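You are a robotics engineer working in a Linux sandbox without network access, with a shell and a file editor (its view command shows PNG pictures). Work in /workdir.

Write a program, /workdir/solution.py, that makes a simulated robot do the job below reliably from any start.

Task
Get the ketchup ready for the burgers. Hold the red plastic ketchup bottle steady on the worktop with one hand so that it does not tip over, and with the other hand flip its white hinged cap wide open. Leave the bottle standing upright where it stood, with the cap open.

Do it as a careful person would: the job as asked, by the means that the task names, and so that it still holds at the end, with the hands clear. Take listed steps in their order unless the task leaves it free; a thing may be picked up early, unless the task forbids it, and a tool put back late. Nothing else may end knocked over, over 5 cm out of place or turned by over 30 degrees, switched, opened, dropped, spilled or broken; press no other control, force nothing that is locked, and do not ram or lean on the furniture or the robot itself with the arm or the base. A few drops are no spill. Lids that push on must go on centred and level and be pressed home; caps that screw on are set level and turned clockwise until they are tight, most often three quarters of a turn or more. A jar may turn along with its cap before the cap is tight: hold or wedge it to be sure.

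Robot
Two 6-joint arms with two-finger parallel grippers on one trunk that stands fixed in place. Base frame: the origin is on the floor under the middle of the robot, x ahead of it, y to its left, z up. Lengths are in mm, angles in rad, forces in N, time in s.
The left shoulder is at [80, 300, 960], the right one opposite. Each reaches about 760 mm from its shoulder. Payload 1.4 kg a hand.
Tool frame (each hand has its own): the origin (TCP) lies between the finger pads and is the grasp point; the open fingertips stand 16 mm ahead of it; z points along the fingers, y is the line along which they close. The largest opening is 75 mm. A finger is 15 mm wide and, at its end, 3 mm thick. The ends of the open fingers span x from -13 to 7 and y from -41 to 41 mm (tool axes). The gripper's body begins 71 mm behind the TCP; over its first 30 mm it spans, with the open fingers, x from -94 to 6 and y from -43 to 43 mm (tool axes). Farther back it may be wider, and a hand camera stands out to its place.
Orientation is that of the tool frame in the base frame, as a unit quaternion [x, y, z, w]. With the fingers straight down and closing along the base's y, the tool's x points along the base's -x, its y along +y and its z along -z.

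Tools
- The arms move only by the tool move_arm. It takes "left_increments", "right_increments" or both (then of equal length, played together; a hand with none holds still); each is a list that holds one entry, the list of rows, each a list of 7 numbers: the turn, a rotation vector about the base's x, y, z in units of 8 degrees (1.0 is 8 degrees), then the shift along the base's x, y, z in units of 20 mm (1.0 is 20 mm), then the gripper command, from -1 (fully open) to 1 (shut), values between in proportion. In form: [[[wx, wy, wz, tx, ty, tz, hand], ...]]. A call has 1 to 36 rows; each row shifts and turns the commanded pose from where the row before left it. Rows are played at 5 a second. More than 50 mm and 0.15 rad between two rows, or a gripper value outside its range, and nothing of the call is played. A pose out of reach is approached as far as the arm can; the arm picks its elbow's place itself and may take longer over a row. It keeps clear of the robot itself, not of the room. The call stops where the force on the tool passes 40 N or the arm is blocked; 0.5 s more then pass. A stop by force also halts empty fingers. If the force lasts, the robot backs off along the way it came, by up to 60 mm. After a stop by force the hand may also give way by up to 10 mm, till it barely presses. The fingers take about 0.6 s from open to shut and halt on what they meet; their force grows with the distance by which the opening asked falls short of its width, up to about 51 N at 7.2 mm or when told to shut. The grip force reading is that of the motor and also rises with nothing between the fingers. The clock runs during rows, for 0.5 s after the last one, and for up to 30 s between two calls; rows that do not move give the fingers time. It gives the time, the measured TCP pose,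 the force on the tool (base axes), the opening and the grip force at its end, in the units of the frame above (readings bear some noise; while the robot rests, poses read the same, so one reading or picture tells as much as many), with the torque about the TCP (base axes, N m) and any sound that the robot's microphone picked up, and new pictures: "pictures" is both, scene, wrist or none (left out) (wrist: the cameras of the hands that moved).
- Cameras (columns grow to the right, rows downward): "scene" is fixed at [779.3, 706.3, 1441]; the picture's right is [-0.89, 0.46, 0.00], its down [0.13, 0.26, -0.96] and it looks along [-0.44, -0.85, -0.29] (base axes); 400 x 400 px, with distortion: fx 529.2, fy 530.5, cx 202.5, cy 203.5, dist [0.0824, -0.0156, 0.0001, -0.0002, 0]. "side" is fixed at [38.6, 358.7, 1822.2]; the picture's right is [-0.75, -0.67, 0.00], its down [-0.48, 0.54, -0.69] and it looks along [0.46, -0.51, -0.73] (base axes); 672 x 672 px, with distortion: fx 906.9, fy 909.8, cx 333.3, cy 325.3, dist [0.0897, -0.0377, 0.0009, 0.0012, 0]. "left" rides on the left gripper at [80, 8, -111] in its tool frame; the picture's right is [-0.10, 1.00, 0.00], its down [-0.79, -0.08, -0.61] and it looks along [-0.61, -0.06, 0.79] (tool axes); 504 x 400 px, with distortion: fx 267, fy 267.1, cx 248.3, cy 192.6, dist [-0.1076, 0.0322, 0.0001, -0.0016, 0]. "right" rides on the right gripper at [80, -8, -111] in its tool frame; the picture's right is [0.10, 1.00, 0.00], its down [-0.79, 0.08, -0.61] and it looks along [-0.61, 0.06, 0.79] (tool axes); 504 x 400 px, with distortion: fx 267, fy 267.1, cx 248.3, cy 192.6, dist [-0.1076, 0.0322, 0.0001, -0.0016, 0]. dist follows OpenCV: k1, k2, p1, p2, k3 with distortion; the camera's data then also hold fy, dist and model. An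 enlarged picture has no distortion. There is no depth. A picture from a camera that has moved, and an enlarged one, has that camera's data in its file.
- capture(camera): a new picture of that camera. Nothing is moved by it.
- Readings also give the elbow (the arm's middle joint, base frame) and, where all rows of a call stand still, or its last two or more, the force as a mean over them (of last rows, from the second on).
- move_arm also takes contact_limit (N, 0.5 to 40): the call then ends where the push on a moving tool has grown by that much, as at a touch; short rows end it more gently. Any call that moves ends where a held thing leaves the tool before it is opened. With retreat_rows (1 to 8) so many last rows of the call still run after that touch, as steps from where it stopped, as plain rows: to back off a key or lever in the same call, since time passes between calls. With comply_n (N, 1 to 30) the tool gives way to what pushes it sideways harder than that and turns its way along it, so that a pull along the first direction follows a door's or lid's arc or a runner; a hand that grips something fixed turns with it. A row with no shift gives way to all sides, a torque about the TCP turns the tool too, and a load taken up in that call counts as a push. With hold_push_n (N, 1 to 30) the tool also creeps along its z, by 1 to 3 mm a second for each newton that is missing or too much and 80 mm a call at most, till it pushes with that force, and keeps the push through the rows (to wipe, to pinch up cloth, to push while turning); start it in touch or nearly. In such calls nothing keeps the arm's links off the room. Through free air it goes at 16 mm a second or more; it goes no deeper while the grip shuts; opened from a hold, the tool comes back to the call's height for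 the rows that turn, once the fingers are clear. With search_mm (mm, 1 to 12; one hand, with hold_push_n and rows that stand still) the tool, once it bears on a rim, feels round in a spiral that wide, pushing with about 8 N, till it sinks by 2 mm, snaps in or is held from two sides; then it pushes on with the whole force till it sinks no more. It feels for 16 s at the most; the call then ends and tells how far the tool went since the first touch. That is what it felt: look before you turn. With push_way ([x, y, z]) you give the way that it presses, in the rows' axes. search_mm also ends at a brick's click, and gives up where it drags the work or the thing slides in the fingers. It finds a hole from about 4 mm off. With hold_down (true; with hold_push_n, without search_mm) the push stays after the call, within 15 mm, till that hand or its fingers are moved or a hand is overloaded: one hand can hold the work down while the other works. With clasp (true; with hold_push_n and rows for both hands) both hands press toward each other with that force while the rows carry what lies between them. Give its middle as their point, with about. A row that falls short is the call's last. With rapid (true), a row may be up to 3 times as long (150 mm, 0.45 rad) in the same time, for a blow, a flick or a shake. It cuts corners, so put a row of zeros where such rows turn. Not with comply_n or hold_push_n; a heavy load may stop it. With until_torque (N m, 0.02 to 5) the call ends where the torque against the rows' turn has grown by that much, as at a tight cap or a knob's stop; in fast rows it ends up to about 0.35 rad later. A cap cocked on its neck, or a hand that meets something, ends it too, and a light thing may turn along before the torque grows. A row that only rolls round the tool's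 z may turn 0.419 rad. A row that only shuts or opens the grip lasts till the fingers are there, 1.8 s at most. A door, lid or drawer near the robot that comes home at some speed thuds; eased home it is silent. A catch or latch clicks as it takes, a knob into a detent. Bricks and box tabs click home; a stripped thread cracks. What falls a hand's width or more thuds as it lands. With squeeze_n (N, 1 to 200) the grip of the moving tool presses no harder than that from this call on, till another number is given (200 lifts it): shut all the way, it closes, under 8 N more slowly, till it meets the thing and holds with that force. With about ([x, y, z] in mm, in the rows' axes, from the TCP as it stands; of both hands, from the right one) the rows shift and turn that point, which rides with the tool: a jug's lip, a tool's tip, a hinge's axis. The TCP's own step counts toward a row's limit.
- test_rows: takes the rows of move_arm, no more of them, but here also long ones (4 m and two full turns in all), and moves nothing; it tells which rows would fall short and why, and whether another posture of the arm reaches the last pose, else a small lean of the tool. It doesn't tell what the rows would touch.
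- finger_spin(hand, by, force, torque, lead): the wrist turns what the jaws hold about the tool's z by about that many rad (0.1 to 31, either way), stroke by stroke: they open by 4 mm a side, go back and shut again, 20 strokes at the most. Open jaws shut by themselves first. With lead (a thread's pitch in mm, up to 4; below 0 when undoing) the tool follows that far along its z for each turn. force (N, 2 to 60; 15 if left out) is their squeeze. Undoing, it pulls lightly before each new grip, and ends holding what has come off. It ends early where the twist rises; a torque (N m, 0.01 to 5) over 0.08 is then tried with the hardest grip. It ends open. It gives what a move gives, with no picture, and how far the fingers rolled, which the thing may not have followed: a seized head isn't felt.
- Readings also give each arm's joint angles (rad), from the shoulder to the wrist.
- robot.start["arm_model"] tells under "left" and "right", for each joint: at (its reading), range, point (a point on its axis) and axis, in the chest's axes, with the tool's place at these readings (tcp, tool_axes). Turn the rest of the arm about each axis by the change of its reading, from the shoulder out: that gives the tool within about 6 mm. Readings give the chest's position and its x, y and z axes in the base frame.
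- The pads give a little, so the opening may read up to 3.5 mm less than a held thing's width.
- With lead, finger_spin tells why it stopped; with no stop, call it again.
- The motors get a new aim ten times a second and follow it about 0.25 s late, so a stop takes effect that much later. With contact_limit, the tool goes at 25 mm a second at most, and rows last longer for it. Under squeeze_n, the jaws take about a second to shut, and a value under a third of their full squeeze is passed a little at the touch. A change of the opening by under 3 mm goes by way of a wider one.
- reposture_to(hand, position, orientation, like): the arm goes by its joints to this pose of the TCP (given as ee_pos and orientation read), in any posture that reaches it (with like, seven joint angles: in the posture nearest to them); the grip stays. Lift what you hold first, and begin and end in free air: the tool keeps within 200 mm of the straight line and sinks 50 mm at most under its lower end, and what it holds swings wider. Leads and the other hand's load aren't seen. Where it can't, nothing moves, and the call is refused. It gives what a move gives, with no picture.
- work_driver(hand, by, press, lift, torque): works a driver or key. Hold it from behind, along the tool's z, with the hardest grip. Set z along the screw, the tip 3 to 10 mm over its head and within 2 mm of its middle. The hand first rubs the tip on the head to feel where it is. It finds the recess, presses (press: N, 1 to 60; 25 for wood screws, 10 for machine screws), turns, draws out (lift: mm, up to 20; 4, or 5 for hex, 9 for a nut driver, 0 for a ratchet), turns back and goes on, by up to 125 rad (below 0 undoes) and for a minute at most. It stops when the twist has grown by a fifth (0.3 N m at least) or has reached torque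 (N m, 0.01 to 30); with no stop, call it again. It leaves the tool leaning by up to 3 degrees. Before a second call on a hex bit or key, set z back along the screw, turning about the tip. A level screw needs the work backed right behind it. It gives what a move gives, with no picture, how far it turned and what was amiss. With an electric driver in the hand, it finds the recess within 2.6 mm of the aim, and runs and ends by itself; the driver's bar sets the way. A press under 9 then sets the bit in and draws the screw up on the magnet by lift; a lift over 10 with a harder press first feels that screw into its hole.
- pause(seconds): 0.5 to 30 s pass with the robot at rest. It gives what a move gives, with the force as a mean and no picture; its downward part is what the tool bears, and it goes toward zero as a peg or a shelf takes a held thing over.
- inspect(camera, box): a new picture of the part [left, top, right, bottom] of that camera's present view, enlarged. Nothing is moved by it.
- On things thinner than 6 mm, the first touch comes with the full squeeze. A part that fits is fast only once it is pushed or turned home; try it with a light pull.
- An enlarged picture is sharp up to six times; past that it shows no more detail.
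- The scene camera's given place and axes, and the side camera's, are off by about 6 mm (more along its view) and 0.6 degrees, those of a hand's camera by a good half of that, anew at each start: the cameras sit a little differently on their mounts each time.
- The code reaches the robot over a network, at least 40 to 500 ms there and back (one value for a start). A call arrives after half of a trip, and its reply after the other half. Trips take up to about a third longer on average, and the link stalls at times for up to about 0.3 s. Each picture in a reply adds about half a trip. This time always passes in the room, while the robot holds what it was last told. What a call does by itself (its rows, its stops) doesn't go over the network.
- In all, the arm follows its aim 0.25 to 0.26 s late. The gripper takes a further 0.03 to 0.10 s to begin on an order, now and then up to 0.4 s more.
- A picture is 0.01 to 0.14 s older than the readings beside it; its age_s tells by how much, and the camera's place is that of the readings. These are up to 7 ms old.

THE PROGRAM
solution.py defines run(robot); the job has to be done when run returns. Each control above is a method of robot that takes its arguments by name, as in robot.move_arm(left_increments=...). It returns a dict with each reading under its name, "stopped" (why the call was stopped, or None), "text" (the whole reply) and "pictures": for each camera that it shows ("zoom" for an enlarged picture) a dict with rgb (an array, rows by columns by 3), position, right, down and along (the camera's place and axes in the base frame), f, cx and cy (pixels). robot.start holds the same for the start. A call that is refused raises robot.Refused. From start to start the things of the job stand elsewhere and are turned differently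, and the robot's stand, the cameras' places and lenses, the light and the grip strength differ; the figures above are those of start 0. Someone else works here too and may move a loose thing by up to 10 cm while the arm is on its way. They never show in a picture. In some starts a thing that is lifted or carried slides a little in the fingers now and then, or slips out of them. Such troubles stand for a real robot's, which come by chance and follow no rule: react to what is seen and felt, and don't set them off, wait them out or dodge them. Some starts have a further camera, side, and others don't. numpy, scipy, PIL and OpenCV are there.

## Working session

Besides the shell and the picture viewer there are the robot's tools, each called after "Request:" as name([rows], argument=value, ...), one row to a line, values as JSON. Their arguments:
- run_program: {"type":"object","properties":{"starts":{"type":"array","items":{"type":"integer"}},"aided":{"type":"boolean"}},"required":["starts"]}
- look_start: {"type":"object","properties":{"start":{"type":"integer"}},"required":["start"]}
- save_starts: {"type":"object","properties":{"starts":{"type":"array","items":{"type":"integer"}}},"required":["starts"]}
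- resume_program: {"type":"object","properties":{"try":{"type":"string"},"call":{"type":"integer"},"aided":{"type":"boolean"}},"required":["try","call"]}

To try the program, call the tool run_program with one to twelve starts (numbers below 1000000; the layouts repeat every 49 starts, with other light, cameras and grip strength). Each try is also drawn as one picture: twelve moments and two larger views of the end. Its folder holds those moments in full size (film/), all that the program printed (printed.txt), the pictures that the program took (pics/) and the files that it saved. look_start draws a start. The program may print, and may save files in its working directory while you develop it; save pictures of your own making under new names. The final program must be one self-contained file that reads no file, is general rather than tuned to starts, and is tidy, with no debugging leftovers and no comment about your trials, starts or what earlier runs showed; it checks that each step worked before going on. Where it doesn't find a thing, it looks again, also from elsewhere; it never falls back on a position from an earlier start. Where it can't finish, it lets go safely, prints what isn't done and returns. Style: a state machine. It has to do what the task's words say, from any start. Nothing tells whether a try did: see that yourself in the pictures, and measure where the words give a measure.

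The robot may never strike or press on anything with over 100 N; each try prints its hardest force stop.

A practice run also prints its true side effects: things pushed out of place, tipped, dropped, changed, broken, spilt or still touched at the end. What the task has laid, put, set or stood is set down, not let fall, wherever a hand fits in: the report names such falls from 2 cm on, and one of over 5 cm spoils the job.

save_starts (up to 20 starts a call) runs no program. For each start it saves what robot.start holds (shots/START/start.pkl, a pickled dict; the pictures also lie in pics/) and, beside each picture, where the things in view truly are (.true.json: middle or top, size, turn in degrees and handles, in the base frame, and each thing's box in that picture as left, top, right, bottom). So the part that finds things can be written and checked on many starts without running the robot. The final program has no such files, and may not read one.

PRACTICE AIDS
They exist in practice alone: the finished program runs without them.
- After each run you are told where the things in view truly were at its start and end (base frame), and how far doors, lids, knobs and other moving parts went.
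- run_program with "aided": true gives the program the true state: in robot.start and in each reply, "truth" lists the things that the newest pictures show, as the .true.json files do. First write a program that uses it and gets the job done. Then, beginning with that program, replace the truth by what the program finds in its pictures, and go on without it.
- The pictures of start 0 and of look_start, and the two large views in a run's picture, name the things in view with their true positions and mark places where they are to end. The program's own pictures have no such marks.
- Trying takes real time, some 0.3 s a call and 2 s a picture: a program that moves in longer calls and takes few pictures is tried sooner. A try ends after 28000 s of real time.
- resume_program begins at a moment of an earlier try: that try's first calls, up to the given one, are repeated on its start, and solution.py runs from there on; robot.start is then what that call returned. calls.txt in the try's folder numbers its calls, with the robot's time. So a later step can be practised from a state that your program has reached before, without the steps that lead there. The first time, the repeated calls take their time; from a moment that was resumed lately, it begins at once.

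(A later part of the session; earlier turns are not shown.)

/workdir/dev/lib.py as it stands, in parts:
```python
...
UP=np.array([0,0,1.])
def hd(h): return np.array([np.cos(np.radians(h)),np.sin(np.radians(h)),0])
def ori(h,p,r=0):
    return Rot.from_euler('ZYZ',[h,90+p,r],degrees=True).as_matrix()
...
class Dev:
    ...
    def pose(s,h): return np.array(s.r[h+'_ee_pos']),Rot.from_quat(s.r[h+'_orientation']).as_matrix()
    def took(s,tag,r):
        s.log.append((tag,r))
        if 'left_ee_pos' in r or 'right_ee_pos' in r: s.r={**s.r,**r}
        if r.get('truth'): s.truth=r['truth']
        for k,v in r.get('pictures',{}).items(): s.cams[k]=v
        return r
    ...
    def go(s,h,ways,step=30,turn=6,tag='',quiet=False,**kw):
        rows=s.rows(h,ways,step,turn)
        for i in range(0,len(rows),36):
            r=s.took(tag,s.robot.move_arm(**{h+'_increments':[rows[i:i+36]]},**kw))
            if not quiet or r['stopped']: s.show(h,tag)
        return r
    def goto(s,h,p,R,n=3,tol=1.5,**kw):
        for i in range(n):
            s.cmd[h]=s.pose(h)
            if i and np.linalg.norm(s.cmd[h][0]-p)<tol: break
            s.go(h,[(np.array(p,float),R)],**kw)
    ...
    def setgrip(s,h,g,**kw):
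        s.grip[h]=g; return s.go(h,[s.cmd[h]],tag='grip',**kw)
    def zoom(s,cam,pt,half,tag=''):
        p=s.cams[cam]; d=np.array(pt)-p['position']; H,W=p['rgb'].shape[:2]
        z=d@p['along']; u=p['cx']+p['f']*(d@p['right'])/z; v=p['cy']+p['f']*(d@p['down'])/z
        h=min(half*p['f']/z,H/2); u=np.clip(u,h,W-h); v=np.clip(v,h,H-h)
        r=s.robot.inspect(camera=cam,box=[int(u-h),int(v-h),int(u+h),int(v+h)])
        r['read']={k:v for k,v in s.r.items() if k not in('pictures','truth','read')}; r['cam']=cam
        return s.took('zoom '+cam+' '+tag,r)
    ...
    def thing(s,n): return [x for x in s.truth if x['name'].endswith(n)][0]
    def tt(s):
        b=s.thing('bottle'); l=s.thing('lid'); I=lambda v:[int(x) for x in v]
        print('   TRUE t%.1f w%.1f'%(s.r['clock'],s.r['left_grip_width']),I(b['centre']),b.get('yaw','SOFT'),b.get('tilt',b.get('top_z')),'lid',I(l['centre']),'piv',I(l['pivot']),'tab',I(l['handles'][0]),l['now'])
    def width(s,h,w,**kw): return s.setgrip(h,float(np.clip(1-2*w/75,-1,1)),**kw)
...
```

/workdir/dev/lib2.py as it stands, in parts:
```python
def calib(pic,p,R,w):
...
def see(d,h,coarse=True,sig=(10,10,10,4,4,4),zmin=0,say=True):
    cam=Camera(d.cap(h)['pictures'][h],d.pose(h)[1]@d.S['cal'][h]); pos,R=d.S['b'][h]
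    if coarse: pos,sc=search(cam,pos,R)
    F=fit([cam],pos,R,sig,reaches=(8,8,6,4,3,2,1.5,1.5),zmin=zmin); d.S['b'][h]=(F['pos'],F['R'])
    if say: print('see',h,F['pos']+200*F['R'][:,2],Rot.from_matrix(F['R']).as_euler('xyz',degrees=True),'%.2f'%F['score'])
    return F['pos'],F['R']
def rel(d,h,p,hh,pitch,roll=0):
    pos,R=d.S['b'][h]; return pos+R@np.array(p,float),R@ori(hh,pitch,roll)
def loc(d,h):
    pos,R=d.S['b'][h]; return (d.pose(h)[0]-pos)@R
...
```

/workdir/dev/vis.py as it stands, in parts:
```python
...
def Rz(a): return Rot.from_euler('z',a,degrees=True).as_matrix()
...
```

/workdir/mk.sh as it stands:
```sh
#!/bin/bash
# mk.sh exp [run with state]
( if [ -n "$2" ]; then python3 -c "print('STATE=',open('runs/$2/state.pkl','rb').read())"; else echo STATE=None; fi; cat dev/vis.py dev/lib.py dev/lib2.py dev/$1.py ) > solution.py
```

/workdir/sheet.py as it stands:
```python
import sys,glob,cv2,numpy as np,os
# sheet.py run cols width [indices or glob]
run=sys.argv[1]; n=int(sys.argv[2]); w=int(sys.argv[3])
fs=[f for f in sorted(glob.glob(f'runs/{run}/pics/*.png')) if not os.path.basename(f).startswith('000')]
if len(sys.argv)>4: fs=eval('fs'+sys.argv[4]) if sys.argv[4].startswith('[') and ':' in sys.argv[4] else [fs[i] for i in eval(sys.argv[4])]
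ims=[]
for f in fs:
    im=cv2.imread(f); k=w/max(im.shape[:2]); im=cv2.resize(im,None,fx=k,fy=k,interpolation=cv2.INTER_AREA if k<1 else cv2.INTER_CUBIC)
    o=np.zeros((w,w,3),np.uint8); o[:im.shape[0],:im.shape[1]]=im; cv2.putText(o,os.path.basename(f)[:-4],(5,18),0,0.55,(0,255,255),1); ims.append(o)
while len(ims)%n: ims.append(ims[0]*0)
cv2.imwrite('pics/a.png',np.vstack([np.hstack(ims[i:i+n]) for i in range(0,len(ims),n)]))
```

Request:
resume_program(try="016_start26", call=18, aided=true)

```text
start 26: the program ran to its end; ended at 44 s after 30 calls; force stops 0; side effects: ketchup is still touched; picture: runs/018_start26/film.png
truly, at the start (base frame, mm): tomato ketchup bottle middle [561.0, 55.0, 1008.0], turned -53.0 degrees; tomato ketchup bottle flip lid middle [561.0, 55.0, 1110.0], turned to -0.0 degrees (shut 0.0, open 150.0); kitchen roll middle [478.0, -417.0, 1025.0], turned -60.0 degrees; dish brush middle [450.0, -625.0, 930.0], turned -78.0 degrees; bun top middle [731.0, 282.0, 931.0]; serving platter middle [732.0, 225.0, 920.0], turned -90.0 degrees; tongs middle [668.0, 566.0, 925.0], turned 92.0 degrees; bun top middle [731.0, 169.0, 931.0]
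truly, at the end (base frame, mm): tomato ketchup bottle middle [542.0, 36.0, 1008.0]; tomato ketchup bottle flip lid middle [521.0, 17.0, 1105.0], turned to -0.0 degrees (shut 0.0, open 150.0); bun top middle [731.0, 169.0, 931.0]; serving platter middle [732.0, 225.0, 920.0], turned -90.0 degrees; bun top middle [731.0, 282.0, 931.0]; mayonnaise tub middle [878.0, -197.0, 946.0], turned -90.0 degrees
truly, parts that move: tomato ketchup bottle flip lid turns from 0 (shut) to 150 (open) degrees: -0 at the start, -0 to 0.3 on the way, -0 at the end
see left [ 546.8   51.8 1129. ] [  1.2  -2.1 -52.9] 0.53
[-7.   1.4 95.5]
see right [ 560.7   55.1 1109.4] [  0.6   2.4 -53.6] 0.59
[ 11.  -48.5 194.7]
see right [ 561.3   54.2 1109.7] [  0.6   2.6 -53.6] 0.00
[ -1.8   2.  210.8]
see right [ 560.8   54.6 1110.1] [  0.6   2.4 -53.7] 0.13
[ -0.3   1.1 206. ]
   TRUE t32.0 w75.2 [547, 44, 1009] SOFT 1122.0 lid [533, 33, 1108] piv [549, 45, 1108] tab [516, 21, 1101] -0.0
grip r t36.6 [ 567.1   48.1 1120.3] err [ 5.8 -6.   6.6] [ 0.1 -1.6 -1. ] F [2.7, 1.0, 2.0] w 0.0 20.2  
   TRUE t36.6 w75.2 [545, 41, 1009] SOFT 1113.0 lid [528, 26, 1107] piv [544, 39, 1108] tab [511, 14, 1099] -0.0
see right [ 555.4   58.7 1111. ] [  0.8   1.7 -53.7] 0.18
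[ 15.2   3.3 209.7]
 r t37.9 [ 565.2   51.6 1119.3] err [-0.5 -5.5  0.5] [-0.7 -0.1 -0.3] F [-5.0, -2.6, -0.2] w 0.0 20.5  
   TRUE t37.9 w75.2 [551, 46, 1008] SOFT 1112.0 lid [540, 36, 1108] piv [557, 49, 1107] tab [524, 23, 1101] 0.2
[ 11.3   3.8 208.6]
 r t39.4 [ 571.4   56.5 1119.8] err [-1.2 -5.5 -2.2] [-1.2  0.5 -0. ] F [-1.8, -1.2, 2.0] w 0.0 20.2  
   TRUE t39.4 w75.2 [554, 49, 1008] SOFT 1112.0 lid [546, 42, 1109] piv [562, 54, 1107] tab [529, 29, 1103] 0.2
[ 11.   11.7 208.9]
 r t40.9 [ 580.3   62.5 1118.7] err [-0.9 -5.9 -2.1] [-1.1  0.4 -0.2] F [-5.1, -2.7, -1.4] w 0.0 19.9  
   TRUE t40.9 w75.2 [547, 43, 1009] SOFT 1114.0 lid [531, 29, 1107] piv [548, 41, 1108] tab [514, 17, 1099] -0.0
[ 11.5  22.4 207.7]
 r t42.3 [ 586.9   66.8 1118.1] err [-1.3 -7.   3.7] [-0.7 -0.3 -0.2] F [-3.7, -2.7, 0.1] w 0.0 20.2  
   TRUE t42.3 w75.2 [543, 38, 1008] SOFT 1110.0 lid [523, 20, 1106] piv [540, 32, 1107] tab [506, 9, 1096] -0.0
[ 11.9  30.3 207. ]
 r t43.7 [ 591.2   70.2 1119. ] err [-0.3 -6.4 14.6] [ 0.1 -1.5 -0.3] F [-3.8, -1.9, 2.0] w 0.0 19.8  
   TRUE t43.7 w75.2 [542, 37, 1008] SOFT 1107.0 lid [521, 18, 1105] piv [538, 29, 1107] tab [505, 7, 1096] -0.0
[ 11.7  35.8 207.8]
```

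```bash
cd /workdir && cat runs/018_start26/calls.txt | cut -c1-200 | tail -32; ls runs/018_start26/pics | grep png; python3 sheet.py 018_start26 4 450 '[:12]'
```

```text
17 19.3 s move_arm
18 20.1 s move_arm
19 20.8 s move_arm
20 21.7 s move_arm
21 21.8 s capture
22 22.8 s move_arm
23 23.8 s move_arm
24 24.6 s move_arm
25 25.3 s move_arm
26 25.4 s capture
27 27.2 s move_arm
28 28.8 s move_arm
29 29.5 s move_arm
30 29.6 s capture
31 30.4 s move_arm
32 31.2 s move_arm
33 32.0 s move_arm
34 32.0 s capture
35 32.2 s inspect
36 36.6 s move_arm
37 36.6 s inspect
38 36.7 s capture
39 37.9 s move_arm
40 38.0 s inspect
41 39.4 s move_arm
42 39.5 s inspect
43 40.9 s move_arm
44 40.9 s inspect
45 42.3 s move_arm
46 42.4 s inspect
47 43.7 s move_arm
48 43.8 s inspect
026_left.png
032_right.png
036_right.png
041_right.png
042_zoom.png
045_zoom.png
046_right.png
048_zoom.png
050_zoom.png
052_zoom.png
055_zoom.png
057_zoom.png
```

View /workdir/pics/a.png

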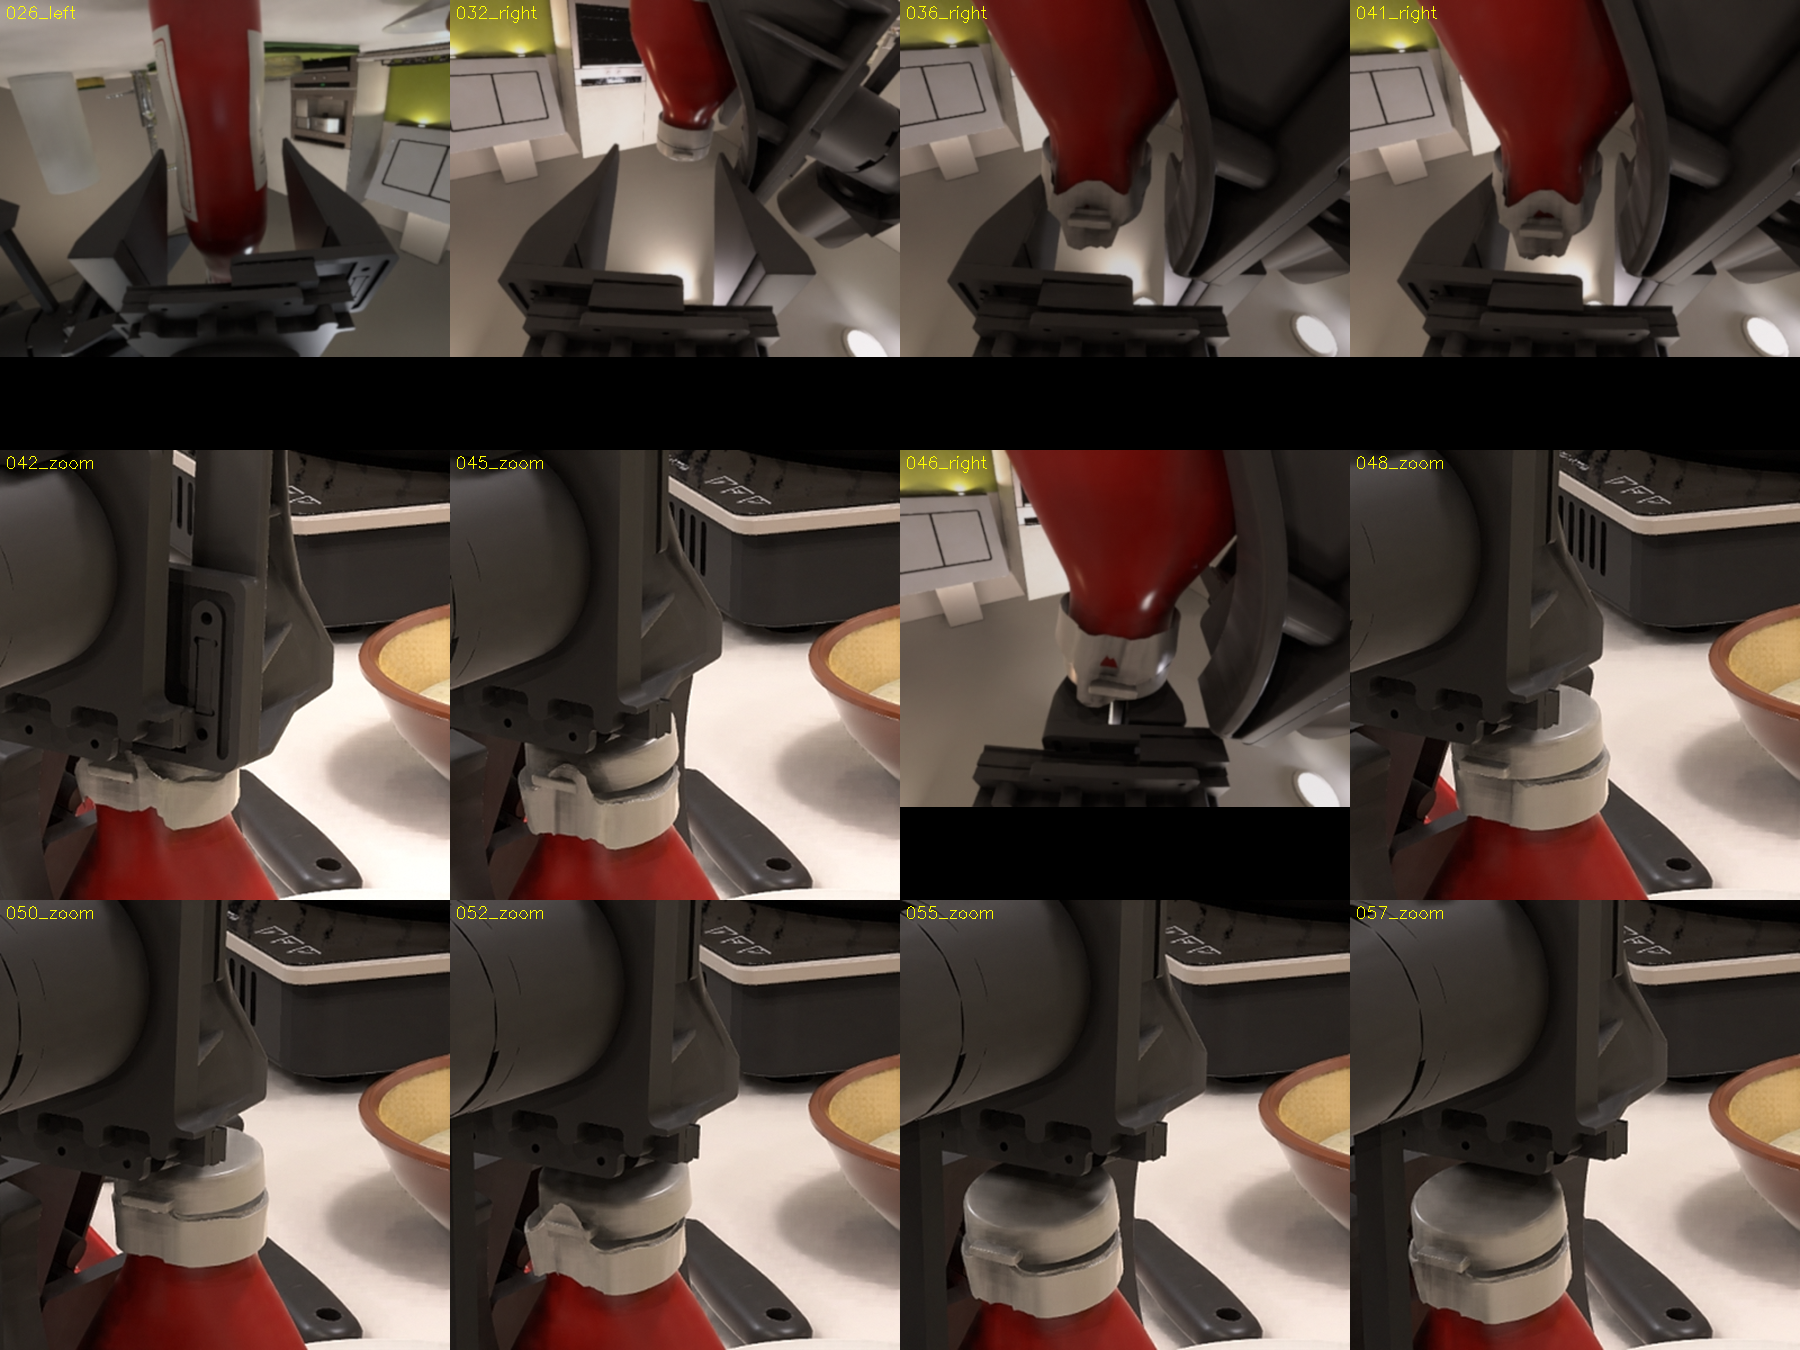

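Request:
save_starts(starts=[75,124,173,222,271,320,369,418,467,516,565])

```text
shots/75: start.pkl, pics/000_scene.true.json, pics/000_right.true.json, pics/000_left.true.json, pics/000_side.true.json
shots/124: start.pkl, pics/000_scene.true.json, pics/000_right.true.json, pics/000_left.true.json, pics/000_side.true.json
shots/173: start.pkl, pics/000_scene.true.json, pics/000_right.true.json, pics/000_left.true.json, pics/000_side.true.json
shots/222: start.pkl, pics/000_scene.true.json, pics/000_right.true.json, pics/000_left.true.json, pics/000_side.true.json
shots/271: start.pkl, pics/000_scene.true.json, pics/000_right.true.json, pics/000_left.true.json, pics/000_side.true.json
shots/320: start.pkl, pics/000_scene.true.json, pics/000_right.true.json, pics/000_left.true.json, pics/000_side.true.json
shots/369: start.pkl, pics/000_scene.true.json, pics/000_right.true.json, pics/000_left.true.json, pics/000_side.true.json
shots/418: start.pkl, pics/000_scene.true.json, pics/000_right.true.json, pics/000_left.true.json, pics/000_side.true.json
shots/467: start.pkl, pics/000_scene.true.json, pics/000_right.true.json, pics/000_left.true.json, pics/000_side.true.json
shots/516: start.pkl, pics/000_scene.true.json, pics/000_right.true.json, pics/000_left.true.json, pics/000_side.true.json
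shots/565: start.pkl, pics/000_scene.true.json, pics/000_right.true.json, pics/000_left.true.json, pics/000_side.true.json
```

```bash
cd /workdir && cat runs/008_start0/printed.txt | cut -c1-200; cat runs/013_start0/printed.txt | cut -c1-200; nproc; free -g
```

```text
 l t19.9 [ 511.    22.4 1000.5] err [ 1.   2.5 -0.1] [-0.  -0.1  0. ] F [-3.6, 5.8, -1.5] w 75.0 0.0  
 l t21.0 [ 509.8   20.4 1000.8] err [-0.2  0.5  0.2] [ 0.1 -0.1 -0.1] F [-2.2, 3.6, -0.3] w 75.0 0.1  
grip l t24.4 [ 509.7   20.4 1000.4] err [-0.1  0.  -0.4] [-0.2  0.3  0.3] F [-4.3, 4.0, 0.2] w 49.1 4.4  
3 l t26.3 [ 510.7   22.6 1000.1] err [ 0.9  2.2 -0.7] [-0.9  0.6  1.2] F [-2.0, 3.3, -0.4] w 49.0 5.5  
{'name': 'tomato ketchup bottle', 'centre': [517.0, 29.0, 1008.0], 'corners': [[555.0, 35.0, 1030.0], [497.0, 61.0, 1030.0], [478.0, 19.0, 912.0], [534.0, -8.0, 912.0]], 'top_z': 1125.0}
grip l t28.0 [ 510.8   22.7 1000.2] err [ 1.   2.3 -0.6] [-0.9  0.6  1.2] F [-2.0, 2.1, 0.6] w 49.0 5.8  
6 l t29.9 [ 511.    22.7 1000.3] err [ 1.2  2.3 -0.5] [-0.9  0.6  1.2] F [-1.6, 2.9, 0.3] w 49.0 5.8  
{'name': 'tomato ketchup bottle', 'centre': [517.0, 29.0, 1008.0], 'corners': [[555.0, 35.0, 1030.0], [497.0, 61.0, 1030.0], [478.0, 19.0, 912.0], [534.0, -8.0, 912.0]], 'top_z': 1126.0}
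grip l t31.9 [ 511.1   22.7 1000.4] err [ 1.3  2.3 -0.4] [-1.   0.6  1.1] F [-3.0, 3.7, 1.1] w 47.6 11.0  
10 l t33.8 [ 511.2   22.8 1000.4] err [ 1.4  2.4 -0.4] [-1.   0.6  1.1] F [-3.0, 3.9, 0.0] w 47.6 11.2  
{'name': 'tomato ketchup bottle', 'centre': [518.0, 29.0, 1009.0], 'corners': [[555.0, 36.0, 1030.0], [498.0, 61.0, 1030.0], [478.0, 19.0, 912.0], [535.0, -8.0, 912.0]], 'top_z': 1126.0}
grip l t35.8 [ 511.2   22.9 1000.3] err [ 1.4  2.5 -0.5] [-1.   0.6  1.2] F [-2.4, 3.5, -0.1] w 47.6 10.8  
15 l t37.7 [ 511.4   22.8 1000.3] err [ 1.6  2.4 -0.5] [-1.   0.6  1.2] F [-2.4, 2.5, 0.3] w 47.6 11.9  
{'name': 'tomato ketchup bottle', 'centre': [518.0, 29.0, 1009.0], 'corners': [[555.0, 36.0, 1030.0], [498.0, 61.0, 1030.0], [478.0, 19.0, 912.0], [535.0, -8.0, 912.0]], 'top_z': 1125.0}
grip l t40.0 [ 511.4   22.5 1000.3] err [ 1.6  2.1 -0.5] [-1.1  0.6  1.1] F [-3.3, 3.0, 0.2] w 45.7 17.2  
20 l t42.0 [ 511.4   22.5 1000.3] err [ 1.6  2.1 -0.5] [-1.1  0.6  1.1] F [-2.5, 2.1, 0.6] w 45.7 17.8  
{'name': 'tomato ketchup bottle', 'centre': [518.0, 29.0, 1009.0], 'corners': [[555.0, 36.0, 1030.0], [498.0, 61.0, 1030.0], [478.0, 19.0, 912.0], [535.0, -8.0, 912.0]], 'top_z': 1125.0}
grip l t44.4 [ 511.6   22.7 1000.4] err [ 1.8  2.3 -0.4] [-1.2  0.7  1.3] F [-3.2, 3.4, -1.0] w 44.1 24.9  
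28 l t46.3 [ 511.6   22.8 1000.2] err [ 1.8  2.4 -0.6] [-1.2  0.7  1.3] F [-2.8, 3.6, -0.2] w 43.9 24.1  
{'name': 'tomato ketchup bottle', 'centre': [518.0, 29.0, 1009.0], 'corners': [[556.0, 35.0, 1030.0], [498.0, 61.0, 1030.0], [477.0, 19.0, 912.0], [535.0, -8.0, 912.0]], 'top_z': 1126.0}
grip l t48.2 [ 511.4   22.3 1000.1] err [ 1.6  1.9 -0.7] [-1.3  0.8  1. ] F [-2.0, 1.5, 1.1] w 41.6 37.0  
40 l t50.1 [ 511.6   22.6 1000.2] err [ 1.8  2.2 -0.6] [-1.2  0.8  1.1] F [-2.9, 2.8, -0.1] w 41.3 36.6  
{'name': 'tomato ketchup bottle', 'centre': [518.0, 28.0, 1009.0], 'corners': [[556.0, 35.0, 1030.0], [498.0, 61.0, 1030.0], [477.0, 19.0, 912.0], [536.0, -8.0, 942.0]], 'top_z': 1125.0}
grip l t52.1 [511.4  22.5 999.9] err [ 1.6  2.1 -0.9] [-0.3  0.3  1.2] F [-2.0, 2.0, -0.6] w 75.2 0.0  
{'name': 'tomato ketchup bottle', 'centre': [521.0, 36.0, 1008.0], 'corners': [[561.0, 42.0, 1028.0], [504.0, 72.0, 1028.0], [477.0, 20.0, 914.0], [533.0, -9.0, 914.0]], 'top_z': 1114.0}
 l t55.9 [422.5  63.  993.5] err [ 1.6 -2.3 -7.1] [0.8 1.2 0.1] F [4.2, -1.9, 0.1] w 75.2 0.0  
{'name': 'tomato ketchup bottle', 'centre': [545.0, 69.0, 1001.0], 'corners': [[603.0, 109.0, 1073.0], [578.0, 134.0, 1070.0], [472.0, 35.0, 932.0], [524.0, -9.0, 931.0]], 'top_z': 1090.0}
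   TRUE t28.5 w75.0 [514, 23, 1008] 153.0 0 lid [514, 23, 1110] piv [505, 5, 1107] tab [524, 43, 1107] -0.0
grip r t30.4 [ 519.9   17.8 1104.6] err [ 0.2  0.6 -1.4] [-0.1  0.  -0.1] F [0.5, 0.0, 0.7] w 46.0 0.1  
   TRUE t30.4 w75.0 [514, 23, 1008] 153.0 0 lid [514, 23, 1110] piv [505, 5, 1107] tab [524, 43, 1107] -0.0
grip r t32.6 [ 519.8   17.8 1104.5] err [ 0.1  0.6 -1.5] [-0.   0.1  0. ] F [0.1, 0.3, 0.0] w 41.8 0.1  
   TRUE t32.6 w75.0 [514, 23, 1008] 153.0 0 lid [514, 23, 1110] piv [505, 5, 1107] tab [524, 43, 1107] -0.0
grip r t35.0 [ 521.9   23.1 1119.3] err [ 2.2  5.9 13.3] [ 1.7 -2.3  0.8] F [-4.2, -2.4, -2.6] w 40.8 0.1 stopped in row 1 (right hand): the held thing left the tool; the commanded pose is now the mea
   TRUE t35.0 w75.0 [516, 27, 1008] SOFT 1116.0 lid [518, 32, 1109] piv [509, 14, 1106] tab [527, 52, 1104] 0.3
grip r t37.0 [ 522.    22.5 1119.4] err [ 2.3  5.3 13.4] [ 1.8 -2.2  0.6] F [-0.5, -0.6, -1.0] w 33.8 0.0  
   TRUE t37.0 w75.0 [520, 34, 1009] SOFT 1117.0 lid [527, 46, 1108] piv [518, 28, 1107] tab [537, 65, 1102] -0.0
15 r t39.2 [ 520.8   21.4 1119.7] err [-0.4  0.4 -4.7] [-0.3  0.5 -0. ] F [-4.2, -1.6, -3.2] w 33.8 0.0  
   TRUE t39.2 w75.0 [520, 35, 1009] SOFT 1120.0 lid [528, 49, 1108] piv [519, 30, 1107] tab [537, 67, 1102] 0.4
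30 r t41.3 [ 520.5   19.5 1120.6] err [ 0.6  1.2 -8.3] [-0.4  0.8 -0.1] F [-3.9, -1.2, -4.4] w 33.8 0.0  
   TRUE t41.3 w75.0 [519, 31, 1008] SOFT 1120.0 lid [524, 41, 1108] piv [515, 23, 1107] tab [533, 60, 1102] 0.0
45 r t43.5 [ 520.    17.2 1120.8] err [  1.9   2.4 -11.6] [-0.6  1.2 -0.2] F [0.9, 0.3, -2.7] w 33.8 0.0  
   TRUE t43.5 w75.0 [522, 38, 1009] SOFT 1120.0 lid [532, 55, 1108] piv [522, 36, 1108] tab [541, 73, 1100] -0.0
60 r t45.7 [ 519.    13.3 1126.9] err [ 3.1  2.8 -7.8] [-0.4  0.7 -0.3] F [3.2, 2.3, -0.2] w 33.8 0.2  
   TRUE t45.7 w75.0 [530, 50, 1008] SOFT 1111.0 lid [545, 80, 1103] piv [538, 61, 1107] tab [552, 98, 1093] -0.0
90 r t48.4 [ 513.1    3.5 1130.3] err [ 2.   2.4 -5.1] [-0.4  0.5 -0.2] F [4.4, 3.0, 1.9] w 33.8 0.1  
   TRUE t48.4 w75.0 [530, 50, 1008] SOFT 1106.0 lid [545, 80, 1103] piv [538, 61, 1106] tab [552, 98, 1092] -0.0
2
               total        used        free      shared  buff/cache   available
Mem:               3           0           3           0           0           3
Swap:              0           0           0
```

```bash
cd /workdir && cat > mksig.py <<'E'
import pickle,glob,os
S={}
for f in glob.glob('shots/*/start.pkl'):
    n=int(f.split('/')[1]); p=pickle.load(open(f,'rb'))['pictures']['scene']
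    S[(round(float(p['f']),1),round(float(p['cx']),1),round(float(p['cy']),1))]=n
open('dev/sig.py','w').write('SIG='+repr(S)+'''
def start_no(robot):
    p=robot.start['pictures']['scene']; return SIG.get((round(float(p['f']),1),round(float(p['cx']),1),round(float(p['cy']),1)))
''')
print(len(S))
E
python3 mksig.py; sed -i 's#cat dev/vis.py#cat dev/sig.py dev/vis.py#' mk.sh
python3 - <<'E'
import json
for n in [26,75,124,173,222,271,320,369]:
    t=json.load(open(f'/workdir/shots/{n}/pics/000_scene.true.json'))['things']
    import pickle; s=pickle.load(open(f'/workdir/shots/{n}/start.pkl','rb'))
    print(n,[(x['centre'],x.get('yaw')) for x in t if x['name'].endswith('bottle')],s['pictures']['scene']['position'],s['pictures'].get('side',{}).get('position'),s['left_ee_pos'],s['right_ee_pos'])
E
```

```text
18
26 [([561.0, 55.0, 1008.0], -53.0)] [   74.3 -1103.1  1484.4] [ 248.4 -489.4 1825.8] [307.8, 302.3, 885.4] [305.6, -299.4, 884.4]
75 [([561.0, 55.0, 1008.0], -53.0)] [ -113.4 -1465.7  1511.1] [ 163.1 -433.4 1831.3] [307.3, 301.5, 885.1] [305.6, -297.7, 884.5]
124 [([561.0, 55.0, 1008.0], -53.0)] [ 508.4 -807.6 1448.9] [ -20.8 -723.3 1998. ] [308.2, 302.5, 885.2] [305.6, -300.5, 884.3]
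173 [([561.0, 55.0, 1008.0], -53.0)] [  107.3 -1145.7  1358.3] [ 108.3 -670.5 2095. ] [308.3, 298.1, 885.6] [305.5, -299.6, 884.5]
222 [([561.0, 55.0, 1008.0], -53.0)] [ -134.6 -1473.7  1460.2] [ 117.1 -872.5 1921.7] [308.4, 301.5, 885.0] [305.9, -302.0, 884.2]
271 [([561.0, 55.0, 1008.0], -53.0)] [ 319.  -830.8 1354.1] [ 109.9 -864.8 1927.2] [307.8, 300.8, 885.2] [305.9, -301.9, 884.2]
320 [([561.0, 55.0, 1008.0], -53.0)] [ 240.2 -827.6 1294.9] [ -40.3 -795.8 1920.5] [307.7, 300.7, 885.1] [306.0, -302.0, 884.2]
369 [([561.0, 55.0, 1008.0], -53.0)] [ -120.1 -1465.5  1508.4] [ 165.4 -473.2 1807.4] [308.4, 302.5, 885.7] [305.5, -299.6, 884.4]
```

```bash
cd /workdir && cat > mksig.py <<'E'
import pickle,glob,os
S={}
for f in glob.glob('shots/*/start.pkl'):
    n=int(f.split('/')[1]); p=pickle.load(open(f,'rb'))['pictures']['scene']
    S[tuple(int(round(float(v)*10)) for v in p['position'])]=n
open('dev/sig.py','w').write('SIG='+repr(S)+'''
def start_no(robot):
    p=robot.start['pictures']['scene']; return SIG.get(tuple(int(round(float(v)*10)) for v in p['position']))
''')
print(len(S))
E
python3 mksig.py
cat >> dev/lib2.py <<'E'
def arc(a,p0):
    piv=np.array([0,20,197.]); return piv+Rot.from_euler('x',-a,degrees=True).apply(np.array(p0,float)-piv)
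def setup(d):
    b=d.thing('bottle'); c=np.array([*b['centre'][:2],0]); h=(b['yaw']+90)%180-90; hb=h-b['yaw']
    d.S['cal']={k:calib(d.cams[k],*d.pose(k),75) for k in ('left','right')}
    d.S['b']={k:(c+910*UP,Rz(b['yaw'])) for k in ('left','right')}; d.S['hb']=hb; d.S['c']=c; d.S['h']=h
    return c,h,hb
def servo(d,h,p,hh,pitch,roll=0,n=2,coarse=False,zmin=0,tol=.8,step=12):
    for i in range(n):
        d.goto(h,*rel(d,h,p,hh,pitch,roll),quiet=True,tol=tol,step=step); see(d,h,coarse and not i,say=False,zmin=zmin)
    print('servo',h,loc(d,h),'want',np.array(p,float))
E
cat > dev/g1.py <<'E'
def exp(d):
    V=start_no(d.robot)//49; print('V',V)
    c,h,hb=setup(d); H=hb+90; cc=c+1115*UP
    def look(): d.zoom('scene',cc,70); d.tt()
    def wait(n):
        for i in range(n): d.took('p',d.robot.pause(seconds=1)); look()
    k='left' if V==3 else 'right'
    p,R=d.cmd[k]; d.go(k,[([p[0]-10,p[1],1010],R)],quiet=True)
    if V<3:
        d.goto('right',c+1110*UP-100*hd(h+90),ori(h+90,15),quiet=True,n=1); see(d,'right')
    if V==0:
        d.width('right',60,quiet=True)
        servo(d,'right',205*UP-50*hd(H),H,3,coarse=True); servo(d,'right',205*UP-25*hd(H),H,3,n=1); d.tt();servo(d,'right',204*UP,H,3); look()
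        d.setgrip('right',1,squeeze_n=20); look()
        p0=loc(d,'right'); off=d.cmd['right'][0]-d.pose('right')[0]
        for a in (20,45,75,105,135):
            p,R=rel(d,'right',arc(a,p0),H,3)
            d.go('right',[(p+off,d.cmd['right'][1])],step=3);look()
    if V==1:
        d.setgrip('right',1,quiet=True)
        servo(d,'right',225*UP-50*hd(H),H,20,coarse=True); servo(d,'right',225*UP-12*hd(H),H,20); look()
        p,R=d.cmd['right']
        for dz in (8,12,16,20): d.go('right',[(p-dz*UP,R)],step=2); look()
        d.go('right',[(p+25*UP,R)]); look(); wait(4)
    if V==2:
        d.setgrip('right',1,quiet=True)
        servo(d,'right',190*UP-55*hd(H),H,0,coarse=True); servo(d,'right',190*UP-42*hd(H),H,0); servo(d,'right',190*UP-38*hd(H),H,0,n=1); look()
        p,R=d.cmd['right']
        for dz in (8,14,20,26,32): d.go('right',[(p+dz*UP,R)],step=2); look()
    if V==3:
        d.goto('left',c+1030*UP-120*hd(h),ori(h,15),quiet=True,n=1); see(d,'left')
        servo(d,'left',100*UP-75*hd(hb),hb,15,coarse=True); d.setgrip('left',1,quiet=True)
        for r in (66,62,59,57,55,53):
            d.goto('left',*rel(d,'left',100*UP-r*hd(hb),hb,15),quiet=True,n=1); look(); print(loc(d,'left'))
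            if 'yaw' not in d.thing('bottle'): break
        d.go('left',[rel(d,'left',100*UP-90*hd(hb),hb,15)]); look(); wait(5)
E
./mk.sh g1
```

```text
71
```

Request:
run_program(starts=[26,75,124,173], aided=true)

```text
start 26: the program ran to its end; ended at 28 s after 37 calls; force stops 0; side effects: ketchup lid is still touched; picture: runs/020_start26/film.png
truly, at the start (base frame, mm): tomato ketchup bottle middle [561.0, 55.0, 1008.0], turned -53.0 degrees; tomato ketchup bottle flip lid middle [561.0, 55.0, 1110.0], turned to -0.0 degrees (shut 0.0, open 150.0); kitchen roll middle [478.0, -417.0, 1025.0], turned -60.0 degrees; dish brush middle [450.0, -625.0, 930.0], turned -78.0 degrees; bun top middle [731.0, 282.0, 931.0]; serving platter middle [732.0, 225.0, 920.0], turned -90.0 degrees; tongs middle [668.0, 566.0, 925.0], turned 92.0 degrees; bun top middle [731.0, 169.0, 931.0]
truly, at the end (base frame, mm): tomato ketchup bottle middle [572.0, 63.0, 1009.0], turned -53.0 degrees; tomato ketchup bottle flip lid middle [583.0, 72.0, 1111.0], turned to -0.0 degrees (shut 0.0, open 150.0); bun top middle [731.0, 169.0, 931.0]; serving platter middle [732.0, 225.0, 920.0], turned -90.0 degrees; bun top middle [731.0, 282.0, 931.0]; mayonnaise tub middle [878.0, -197.0, 946.0], turned -90.0 degrees; tongs middle [668.0, 566.0, 925.0], turned 92.0 degrees
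truly, parts that move: tomato ketchup bottle flip lid turns from 0 (shut) to 150 (open) degrees: -0 at the start, -0 to 0.1 on the way, -0 at the end
V 0
see right [ 562.7   55.6 1105.6] [  0.1   2.3 -52.7] 1.00
servo right [ -0.1 -48.1 207.3] want [ -0. -50. 205.]
servo right [  1.8 -23.4 205. ] want [ -0. -25. 205.]
   TRUE t14.4 w75.0 [561, 55, 1008] -53.0 0 lid [561, 55, 1110] piv [577, 67, 1107] tab [543, 42, 1107] -0.0
servo right [ -0.3   4.4 202.4] want [  0.   0. 204.]
   TRUE t19.5 w75.0 [561, 55, 1008] -53.0 0 lid [561, 55, 1110] piv [577, 67, 1107] tab [543, 42, 1107] -0.0
grip r t21.9 [ 567.2   54.9 1113.6] err [ 0.   0.5 -2.2] [ 0.1 -0.2 -0.2] F [0.0, -1.5, 1.0] w 38.5 16.4  
   TRUE t21.9 w75.0 [561, 55, 1008] -53.0 0 lid [560, 56, 1110] piv [576, 68, 1107] tab [543, 43, 1107] -0.0
 r t22.9 [ 569.2   55.2 1113.4] err [-0.4 -0.8 -7.3] [-0.3  0.3 -0.2] F [-4.8, -4.3, -1.2] w 38.5 16.3  
   TRUE t22.9 w75.0 [561, 56, 1008] -53.0 1 lid [561, 56, 1111] piv [578, 69, 1107] tab [544, 43, 1107] 0.1
 r t24.2 [ 573.    58.7 1114.1] err [ -1.2  -0.6 -10.9] [-0.6  0.9 -0.2] F [-5.6, -4.6, -2.1] w 38.5 16.3  
   TRUE t24.2 w75.0 [563, 57, 1008] -53.0 2 lid [566, 59, 1111] piv [582, 72, 1106] tab [548, 46, 1108] -0.0
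 r t25.4 [ 579.3   63.5 1114.4] err [ -1.7  -0.8 -12.1] [-0.7  0.9 -0.3] F [-5.6, -4.8, -3.0] w 38.5 16.3  
   TRUE t25.4 w75.0 [567, 60, 1009] -53.0 4 lid [572, 64, 1111] piv [588, 76, 1106] tab [555, 51, 1109] -0.0
 r t26.7 [ 585.7   68.1 1114.5] err [-1.7 -1.1 -9. ] [-0.5  0.8 -0.3] F [-4.8, -5.0, -1.9] w 38.5 16.6  
   TRUE t26.7 w75.0 [570, 62, 1009] -53.0 6 lid [578, 69, 1111] piv [594, 81, 1105] tab [561, 55, 1110] -0.0
 r t27.9 [ 590.2   71.5 1114.2] err [-1.4 -1.2 -2.8] [-0.1  0.2 -0.4] F [-4.3, -2.8, -0.6] w 38.5 16.1  
   TRUE t27.9 w75.0 [572, 63, 1009] -53.0 8 lid [583, 72, 1111] piv [598, 84, 1105] tab [565, 59, 1111] -0.0

start 75: the program ran to its end; ended at 37 s after 39 calls; force stops 0; side effects: none; picture: runs/020_start75/film.png
truly, at the start (base frame, mm): tomato ketchup bottle middle [561.0, 55.0, 1008.0], turned -53.0 degrees; tomato ketchup bottle flip lid middle [561.0, 55.0, 1110.0], turned to -0.0 degrees (shut 0.0, open 150.0); kitchen roll middle [478.0, -417.0, 1025.0], turned -60.0 degrees; dish brush middle [450.0, -625.0, 930.0], turned -78.0 degrees; bun top middle [731.0, 282.0, 931.0]; serving platter middle [732.0, 225.0, 920.0], turned -90.0 degrees; tongs middle [668.0, 566.0, 925.0], turned 92.0 degrees; bun top middle [731.0, 169.0, 931.0]
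truly, at the end (base frame, mm): tomato ketchup bottle middle [561.0, 55.0, 1008.0], turned -53.0 degrees; tomato ketchup bottle flip lid middle [561.0, 55.0, 1110.0], turned to -0.0 degrees (shut 0.0, open 150.0); bun top middle [731.0, 169.0, 931.0]; serving platter middle [732.0, 225.0, 920.0], turned -90.0 degrees; bun top middle [731.0, 282.0, 931.0]; tongs middle [668.0, 566.0, 925.0], turned 92.0 degrees
truly, parts that move: tomato ketchup bottle flip lid turns from 0 (shut) to 150 (open) degrees: -0 at the start, -0 to -0 on the way, -0 at the end
V 1
see right [ 563.1   55.3 1105.8] [  0.1   2.5 -52.9] 0.97
servo right [  0.8 -49.9 224. ] want [ -0. -50. 225.]
servo right [ -1.4 -10.5 221.8] want [ -0. -12. 225.]
   TRUE t20.7 w74.9 [561, 55, 1008] -53.0 0 lid [561, 55, 1110] piv [577, 67, 1107] tab [543, 42, 1107] -0.0
 r t22.8 [ 555.6   46.2 1125.8] err [2.7 2.4 0.8] [ 0.3 -0.   0. ] F [5.7, 4.7, 3.3] w 0.1 45.6  
   TRUE t22.8 w74.9 [561, 55, 1008] -53.0 0 lid [561, 55, 1110] piv [577, 67, 1107] tab [543, 42, 1107] -0.0
 r t24.2 [ 555.4   46.4 1125.5] err [2.5 2.6 4.5] [ 0.6 -0.5  0.1] F [5.3, 3.5, 3.3] w 0.1 45.7  
   TRUE t24.2 w74.9 [561, 55, 1008] -53.0 0 lid [561, 55, 1110] piv [577, 67, 1107] tab [543, 42, 1107] -0.0
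 r t25.6 [ 556.3   47.4 1125.1] err [3.4 3.6 8.1] [ 0.9 -1.1  0. ] F [3.2, 2.1, 2.1] w 0.1 45.1  
   TRUE t25.6 w74.9 [561, 55, 1008] -53.0 0 lid [561, 55, 1110] piv [577, 67, 1107] tab [543, 42, 1107] -0.0
 r t27.1 [ 557.4   47.4 1124.7] err [ 4.5  3.6 11.7] [ 1.4 -1.8  0.1] F [4.8, 3.8, 4.1] w 0.1 45.2  
   TRUE t27.1 w74.9 [561, 55, 1008] -53.0 0 lid [561, 55, 1110] piv [577, 67, 1107] tab [543, 42, 1107] -0.0
 r t28.5 [ 552.    43.6 1162.9] err [-0.9 -0.2  4.9] [ 0.5 -0.4  0.1] F [-10.1, -5.7, -6.5] w 0.1 45.2  
   TRUE t28.5 w74.9 [561, 55, 1008] -53.0 0 lid [561, 55, 1110] piv [577, 67, 1107] tab [543, 42, 1107] -0.0
   TRUE t30.4 w74.9 [561, 55, 1008] -53.0 0 lid [561, 55, 1110] piv [577, 67, 1107] tab [543, 42, 1107] -0.0
   TRUE t32.4 w74.9 [561, 55, 1008] -53.0 0 lid [561, 55, 1110] piv [577, 67, 1107] tab [543, 42, 1107] -0.0
   TRUE t34.4 w74.9 [561, 55, 1008] -53.0 0 lid [561, 55, 1110] piv [577, 67, 1107] tab [543, 42, 1107] -0.0
   TRUE t36.5 w74.9 [561, 55, 1008] -53.0 0 lid [561, 55, 1110] piv [577, 67, 1107] tab [543, 42, 1107] -0.0

start 124: the program ran to its end; ended at 26 s after 33 calls; force stops 0; side effects: ketchup lid is still touched; picture: runs/020_start124/film.png
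truly, at the start (base frame, mm): tomato ketchup bottle middle [561.0, 55.0, 1008.0], turned -53.0 degrees; tomato ketchup bottle flip lid middle [561.0, 55.0, 1110.0], turned to -0.0 degrees (shut 0.0, open 150.0); kitchen roll middle [478.0, -417.0, 1025.0], turned -60.0 degrees; bun top middle [731.0, 282.0, 931.0]; serving platter middle [732.0, 225.0, 920.0], turned -90.0 degrees; tongs middle [668.0, 566.0, 925.0], turned 92.0 degrees; bun top middle [731.0, 169.0, 931.0]
truly, at the end (base frame, mm): tomato ketchup bottle middle [562.0, 56.0, 1008.0], turned -53.0 degrees; tomato ketchup bottle flip lid middle [564.0, 57.0, 1111.0], turned to 0.0 degrees (shut 0.0, open 150.0); bun top middle [731.0, 169.0, 931.0]; serving platter middle [732.0, 225.0, 920.0], turned -90.0 degrees; bun top middle [731.0, 282.0, 931.0]; tongs middle [668.0, 566.0, 925.0], turned 92.0 degrees
truly, parts that move: tomato ketchup bottle flip lid turns from 0 (shut) to 150 (open) degrees: -0 at the start, -0 to -0 on the way, 0 at the end
V 2
see right [ 561.5   55.2 1106.5] [  0.4   2.6 -53. ] 1.00
servo right [  1.3 -54.6 189.1] want [ -0. -55. 190.]
servo right [ -0.3 -41.6 190.1] want [ -0. -42. 190.]
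servo right [ -0.7 -37.3 191. ] want [ -0. -38. 190.]
   TRUE t18.8 w74.9 [561, 55, 1008] -53.0 0 lid [561, 55, 1110] piv [577, 67, 1107] tab [543, 42, 1107] -0.0
 r t20.5 [ 532.2   31.6 1099.9] err [ 0.7  1.3 -5.5] [-0.2  0.1  0.2] F [-5.9, -5.3, -3.5] w 0.0 43.8  
   TRUE t20.5 w74.9 [561, 55, 1008] -53.0 0 lid [561, 55, 1110] piv [577, 67, 1107] tab [544, 42, 1107] 0.0
 r t21.8 [ 533.8   31.5 1102.4] err [ 2.3  1.2 -9. ] [-0.5  0.6 -0. ] F [-2.3, -2.9, -3.3] w 0.0 44.1  
   TRUE t21.8 w74.9 [562, 55, 1008] -53.0 0 lid [562, 56, 1111] piv [578, 68, 1107] tab [545, 43, 1107] 0.0
 r t23.2 [ 533.9   32.3 1105.9] err [  2.4   2.  -11.5] [-0.6  0.7  0.1] F [0.1, -1.1, -5.6] w 0.0 43.3  
   TRUE t23.2 w74.9 [562, 56, 1008] -53.0 1 lid [563, 56, 1111] piv [579, 69, 1107] tab [546, 43, 1107] 0.0
 r t24.5 [ 534.8   31.9 1109.2] err [  3.3   1.6 -14.2] [-0.7  1.   0.1] F [0.2, 0.5, -2.2] w 0.0 43.6  
   TRUE t24.5 w74.9 [562, 56, 1008] -53.0 1 lid [563, 57, 1111] piv [580, 69, 1107] tab [546, 44, 1107] 0.0
 r t25.8 [ 535.    32.2 1114.7] err [  3.5   1.9 -14.7] [-0.7  1.   0.1] F [-0.6, -0.1, -2.6] w 0.0 44.2  
   TRUE t25.8 w74.9 [562, 56, 1008] -53.0 1 lid [564, 57, 1111] piv [580, 69, 1107] tab [546, 44, 1107] 0.0

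start 173: the program ran to its end; ended at 36 s after 36 calls; force stops 0; side effects: ketchup tipped; ketchup was pushed out of place; picture: runs/020_start173/film.png
truly, at the start (base frame, mm): tomato ketchup bottle middle [561.0, 55.0, 1008.0], turned -53.0 degrees; tomato ketchup bottle flip lid middle [561.0, 55.0, 1110.0], turned to -0.0 degrees (shut 0.0, open 150.0); kitchen roll middle [478.0, -417.0, 1025.0], turned -60.0 degrees; dish brush middle [450.0, -625.0, 930.0], turned -78.0 degrees; bun top middle [731.0, 282.0, 931.0]; serving platter middle [732.0, 225.0, 920.0], turned -90.0 degrees; tongs middle [668.0, 566.0, 925.0], turned 92.0 degrees; bun top middle [731.0, 169.0, 931.0]
truly, at the end (base frame, mm): tomato ketchup bottle middle [1020.0, 187.0, 935.0]; tomato ketchup bottle flip lid middle [925.0, 154.0, 934.0], turned to -0.0 degrees (shut 0.0, open 150.0); kitchen roll middle [478.0, -417.0, 1025.0], turned -60.0 degrees; bun top middle [765.0, 339.0, 931.0]; serving platter middle [810.0, 306.0, 920.0], turned -37.0 degrees; bun top middle [854.0, 272.0, 931.0]; dish brush middle [450.0, -625.0, 930.0], turned -78.0 degrees
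truly, parts that move: tomato ketchup bottle flip lid turns from 0 (shut) to 150 (open) degrees: -0 at the start, -0 to 0.2 on the way, -0 at the end
V 3
see left [ 547.3   57.  1132.2] [  2.   -3.7 -52.8] 0.86
servo left [-76.1  -0.2  97.6] want [-75.   0. 100.]
   TRUE t16.1 w0.0 [561, 55, 1008] -53.0 0 lid [561, 55, 1110] piv [577, 67, 1107] tab [543, 42, 1107] -0.0
[-67.1  -1.7 105.8]
   TRUE t17.5 w0.0 [561, 55, 1008] -53.0 0 lid [561, 55, 1110] piv [577, 67, 1107] tab [543, 42, 1107] -0.0
[-62.9  -0.2  99.9]
   TRUE t18.8 w0.0 [561, 55, 1008] -53.0 0 lid [561, 55, 1110] piv [577, 67, 1107] tab [543, 42, 1107] -0.0
[-59.1   0.2 100.6]
   TRUE t20.2 w0.0 [561, 55, 1008] -53.0 0 lid [561, 55, 1110] piv [577, 67, 1107] tab [543, 42, 1107] -0.0
[-56.5   0.  101. ]
   TRUE t21.5 w0.0 [561, 55, 1008] -53.0 0 lid [561, 55, 1110] piv [577, 67, 1107] tab [543, 42, 1107] -0.0
[-55.8   0.1  99.9]
   TRUE t23.0 w0.0 [559, 51, 1008] SOFT 1122.0 lid [557, 47, 1109] piv [573, 59, 1106] tab [539, 34, 1105] 0.1
[-54.4  -1.7  98.6]
 l t24.5 [ 500.   120.5 1021. ] err [ 3.2 -3.3 -6.1] [0.2 1.5 0.7] F [5.9, -0.4, 0.2] w 0.0 37.6  
   TRUE t24.5 w0.0 [555, 51, 1008] SOFT 1123.0 lid [547, 46, 1109] piv [564, 58, 1107] tab [530, 33, 1103] -0.0
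   TRUE t26.6 w0.0 [520, 26, 1004] SOFT 1097.0 lid [477, -3, 1090] piv [493, 8, 1097] tab [463, -12, 1076] 0.1
   TRUE t28.8 w0.0 [532, 33, 959] SOFT 1008.0 lid [448, -14, 986] piv [456, -10, 1004] tab [445, -15, 964] -0.0
   TRUE t30.9 w0.0 [686, 102, 935] SOFT 961.0 lid [593, 62, 933] piv [597, 62, 953] tab [597, 64, 911] -0.0
   TRUE t33.0 w0.0 [855, 144, 935] SOFT 961.0 lid [757, 122, 933] piv [761, 122, 954] tab [761, 122, 912] -0.0
   TRUE t35.2 w0.0 [1003, 182, 935] SOFT 961.0 lid [907, 149, 934] piv [911, 150, 954] tab [911, 150, 912] -0.0
```

```bash
cd /workdir && ls runs/018_start26/film runs/016_start0/film; python3 - <<'E'
import cv2,glob,numpy as np
a=cv2.imread('/workdir/runs/018_start26/film.png'); print(a.shape)
E
```

```text
runs/016_start0/film:
00_0s.png
01_0s.png
02_8s.png
03_8s.png
04_13s.png
05_13s.png
06_19s.png
07_19s.png
08_24s.png
09_24s.png
10_27s.png
11_27s.png

runs/018_start26/film:
00_19s.png
01_19s.png
02_25s.png
03_25s.png
04_30s.png
05_30s.png
06_37s.png
07_37s.png
08_42s.png
09_42s.png
10_44s.png
11_44s.png
(1000, 1280, 3)
```

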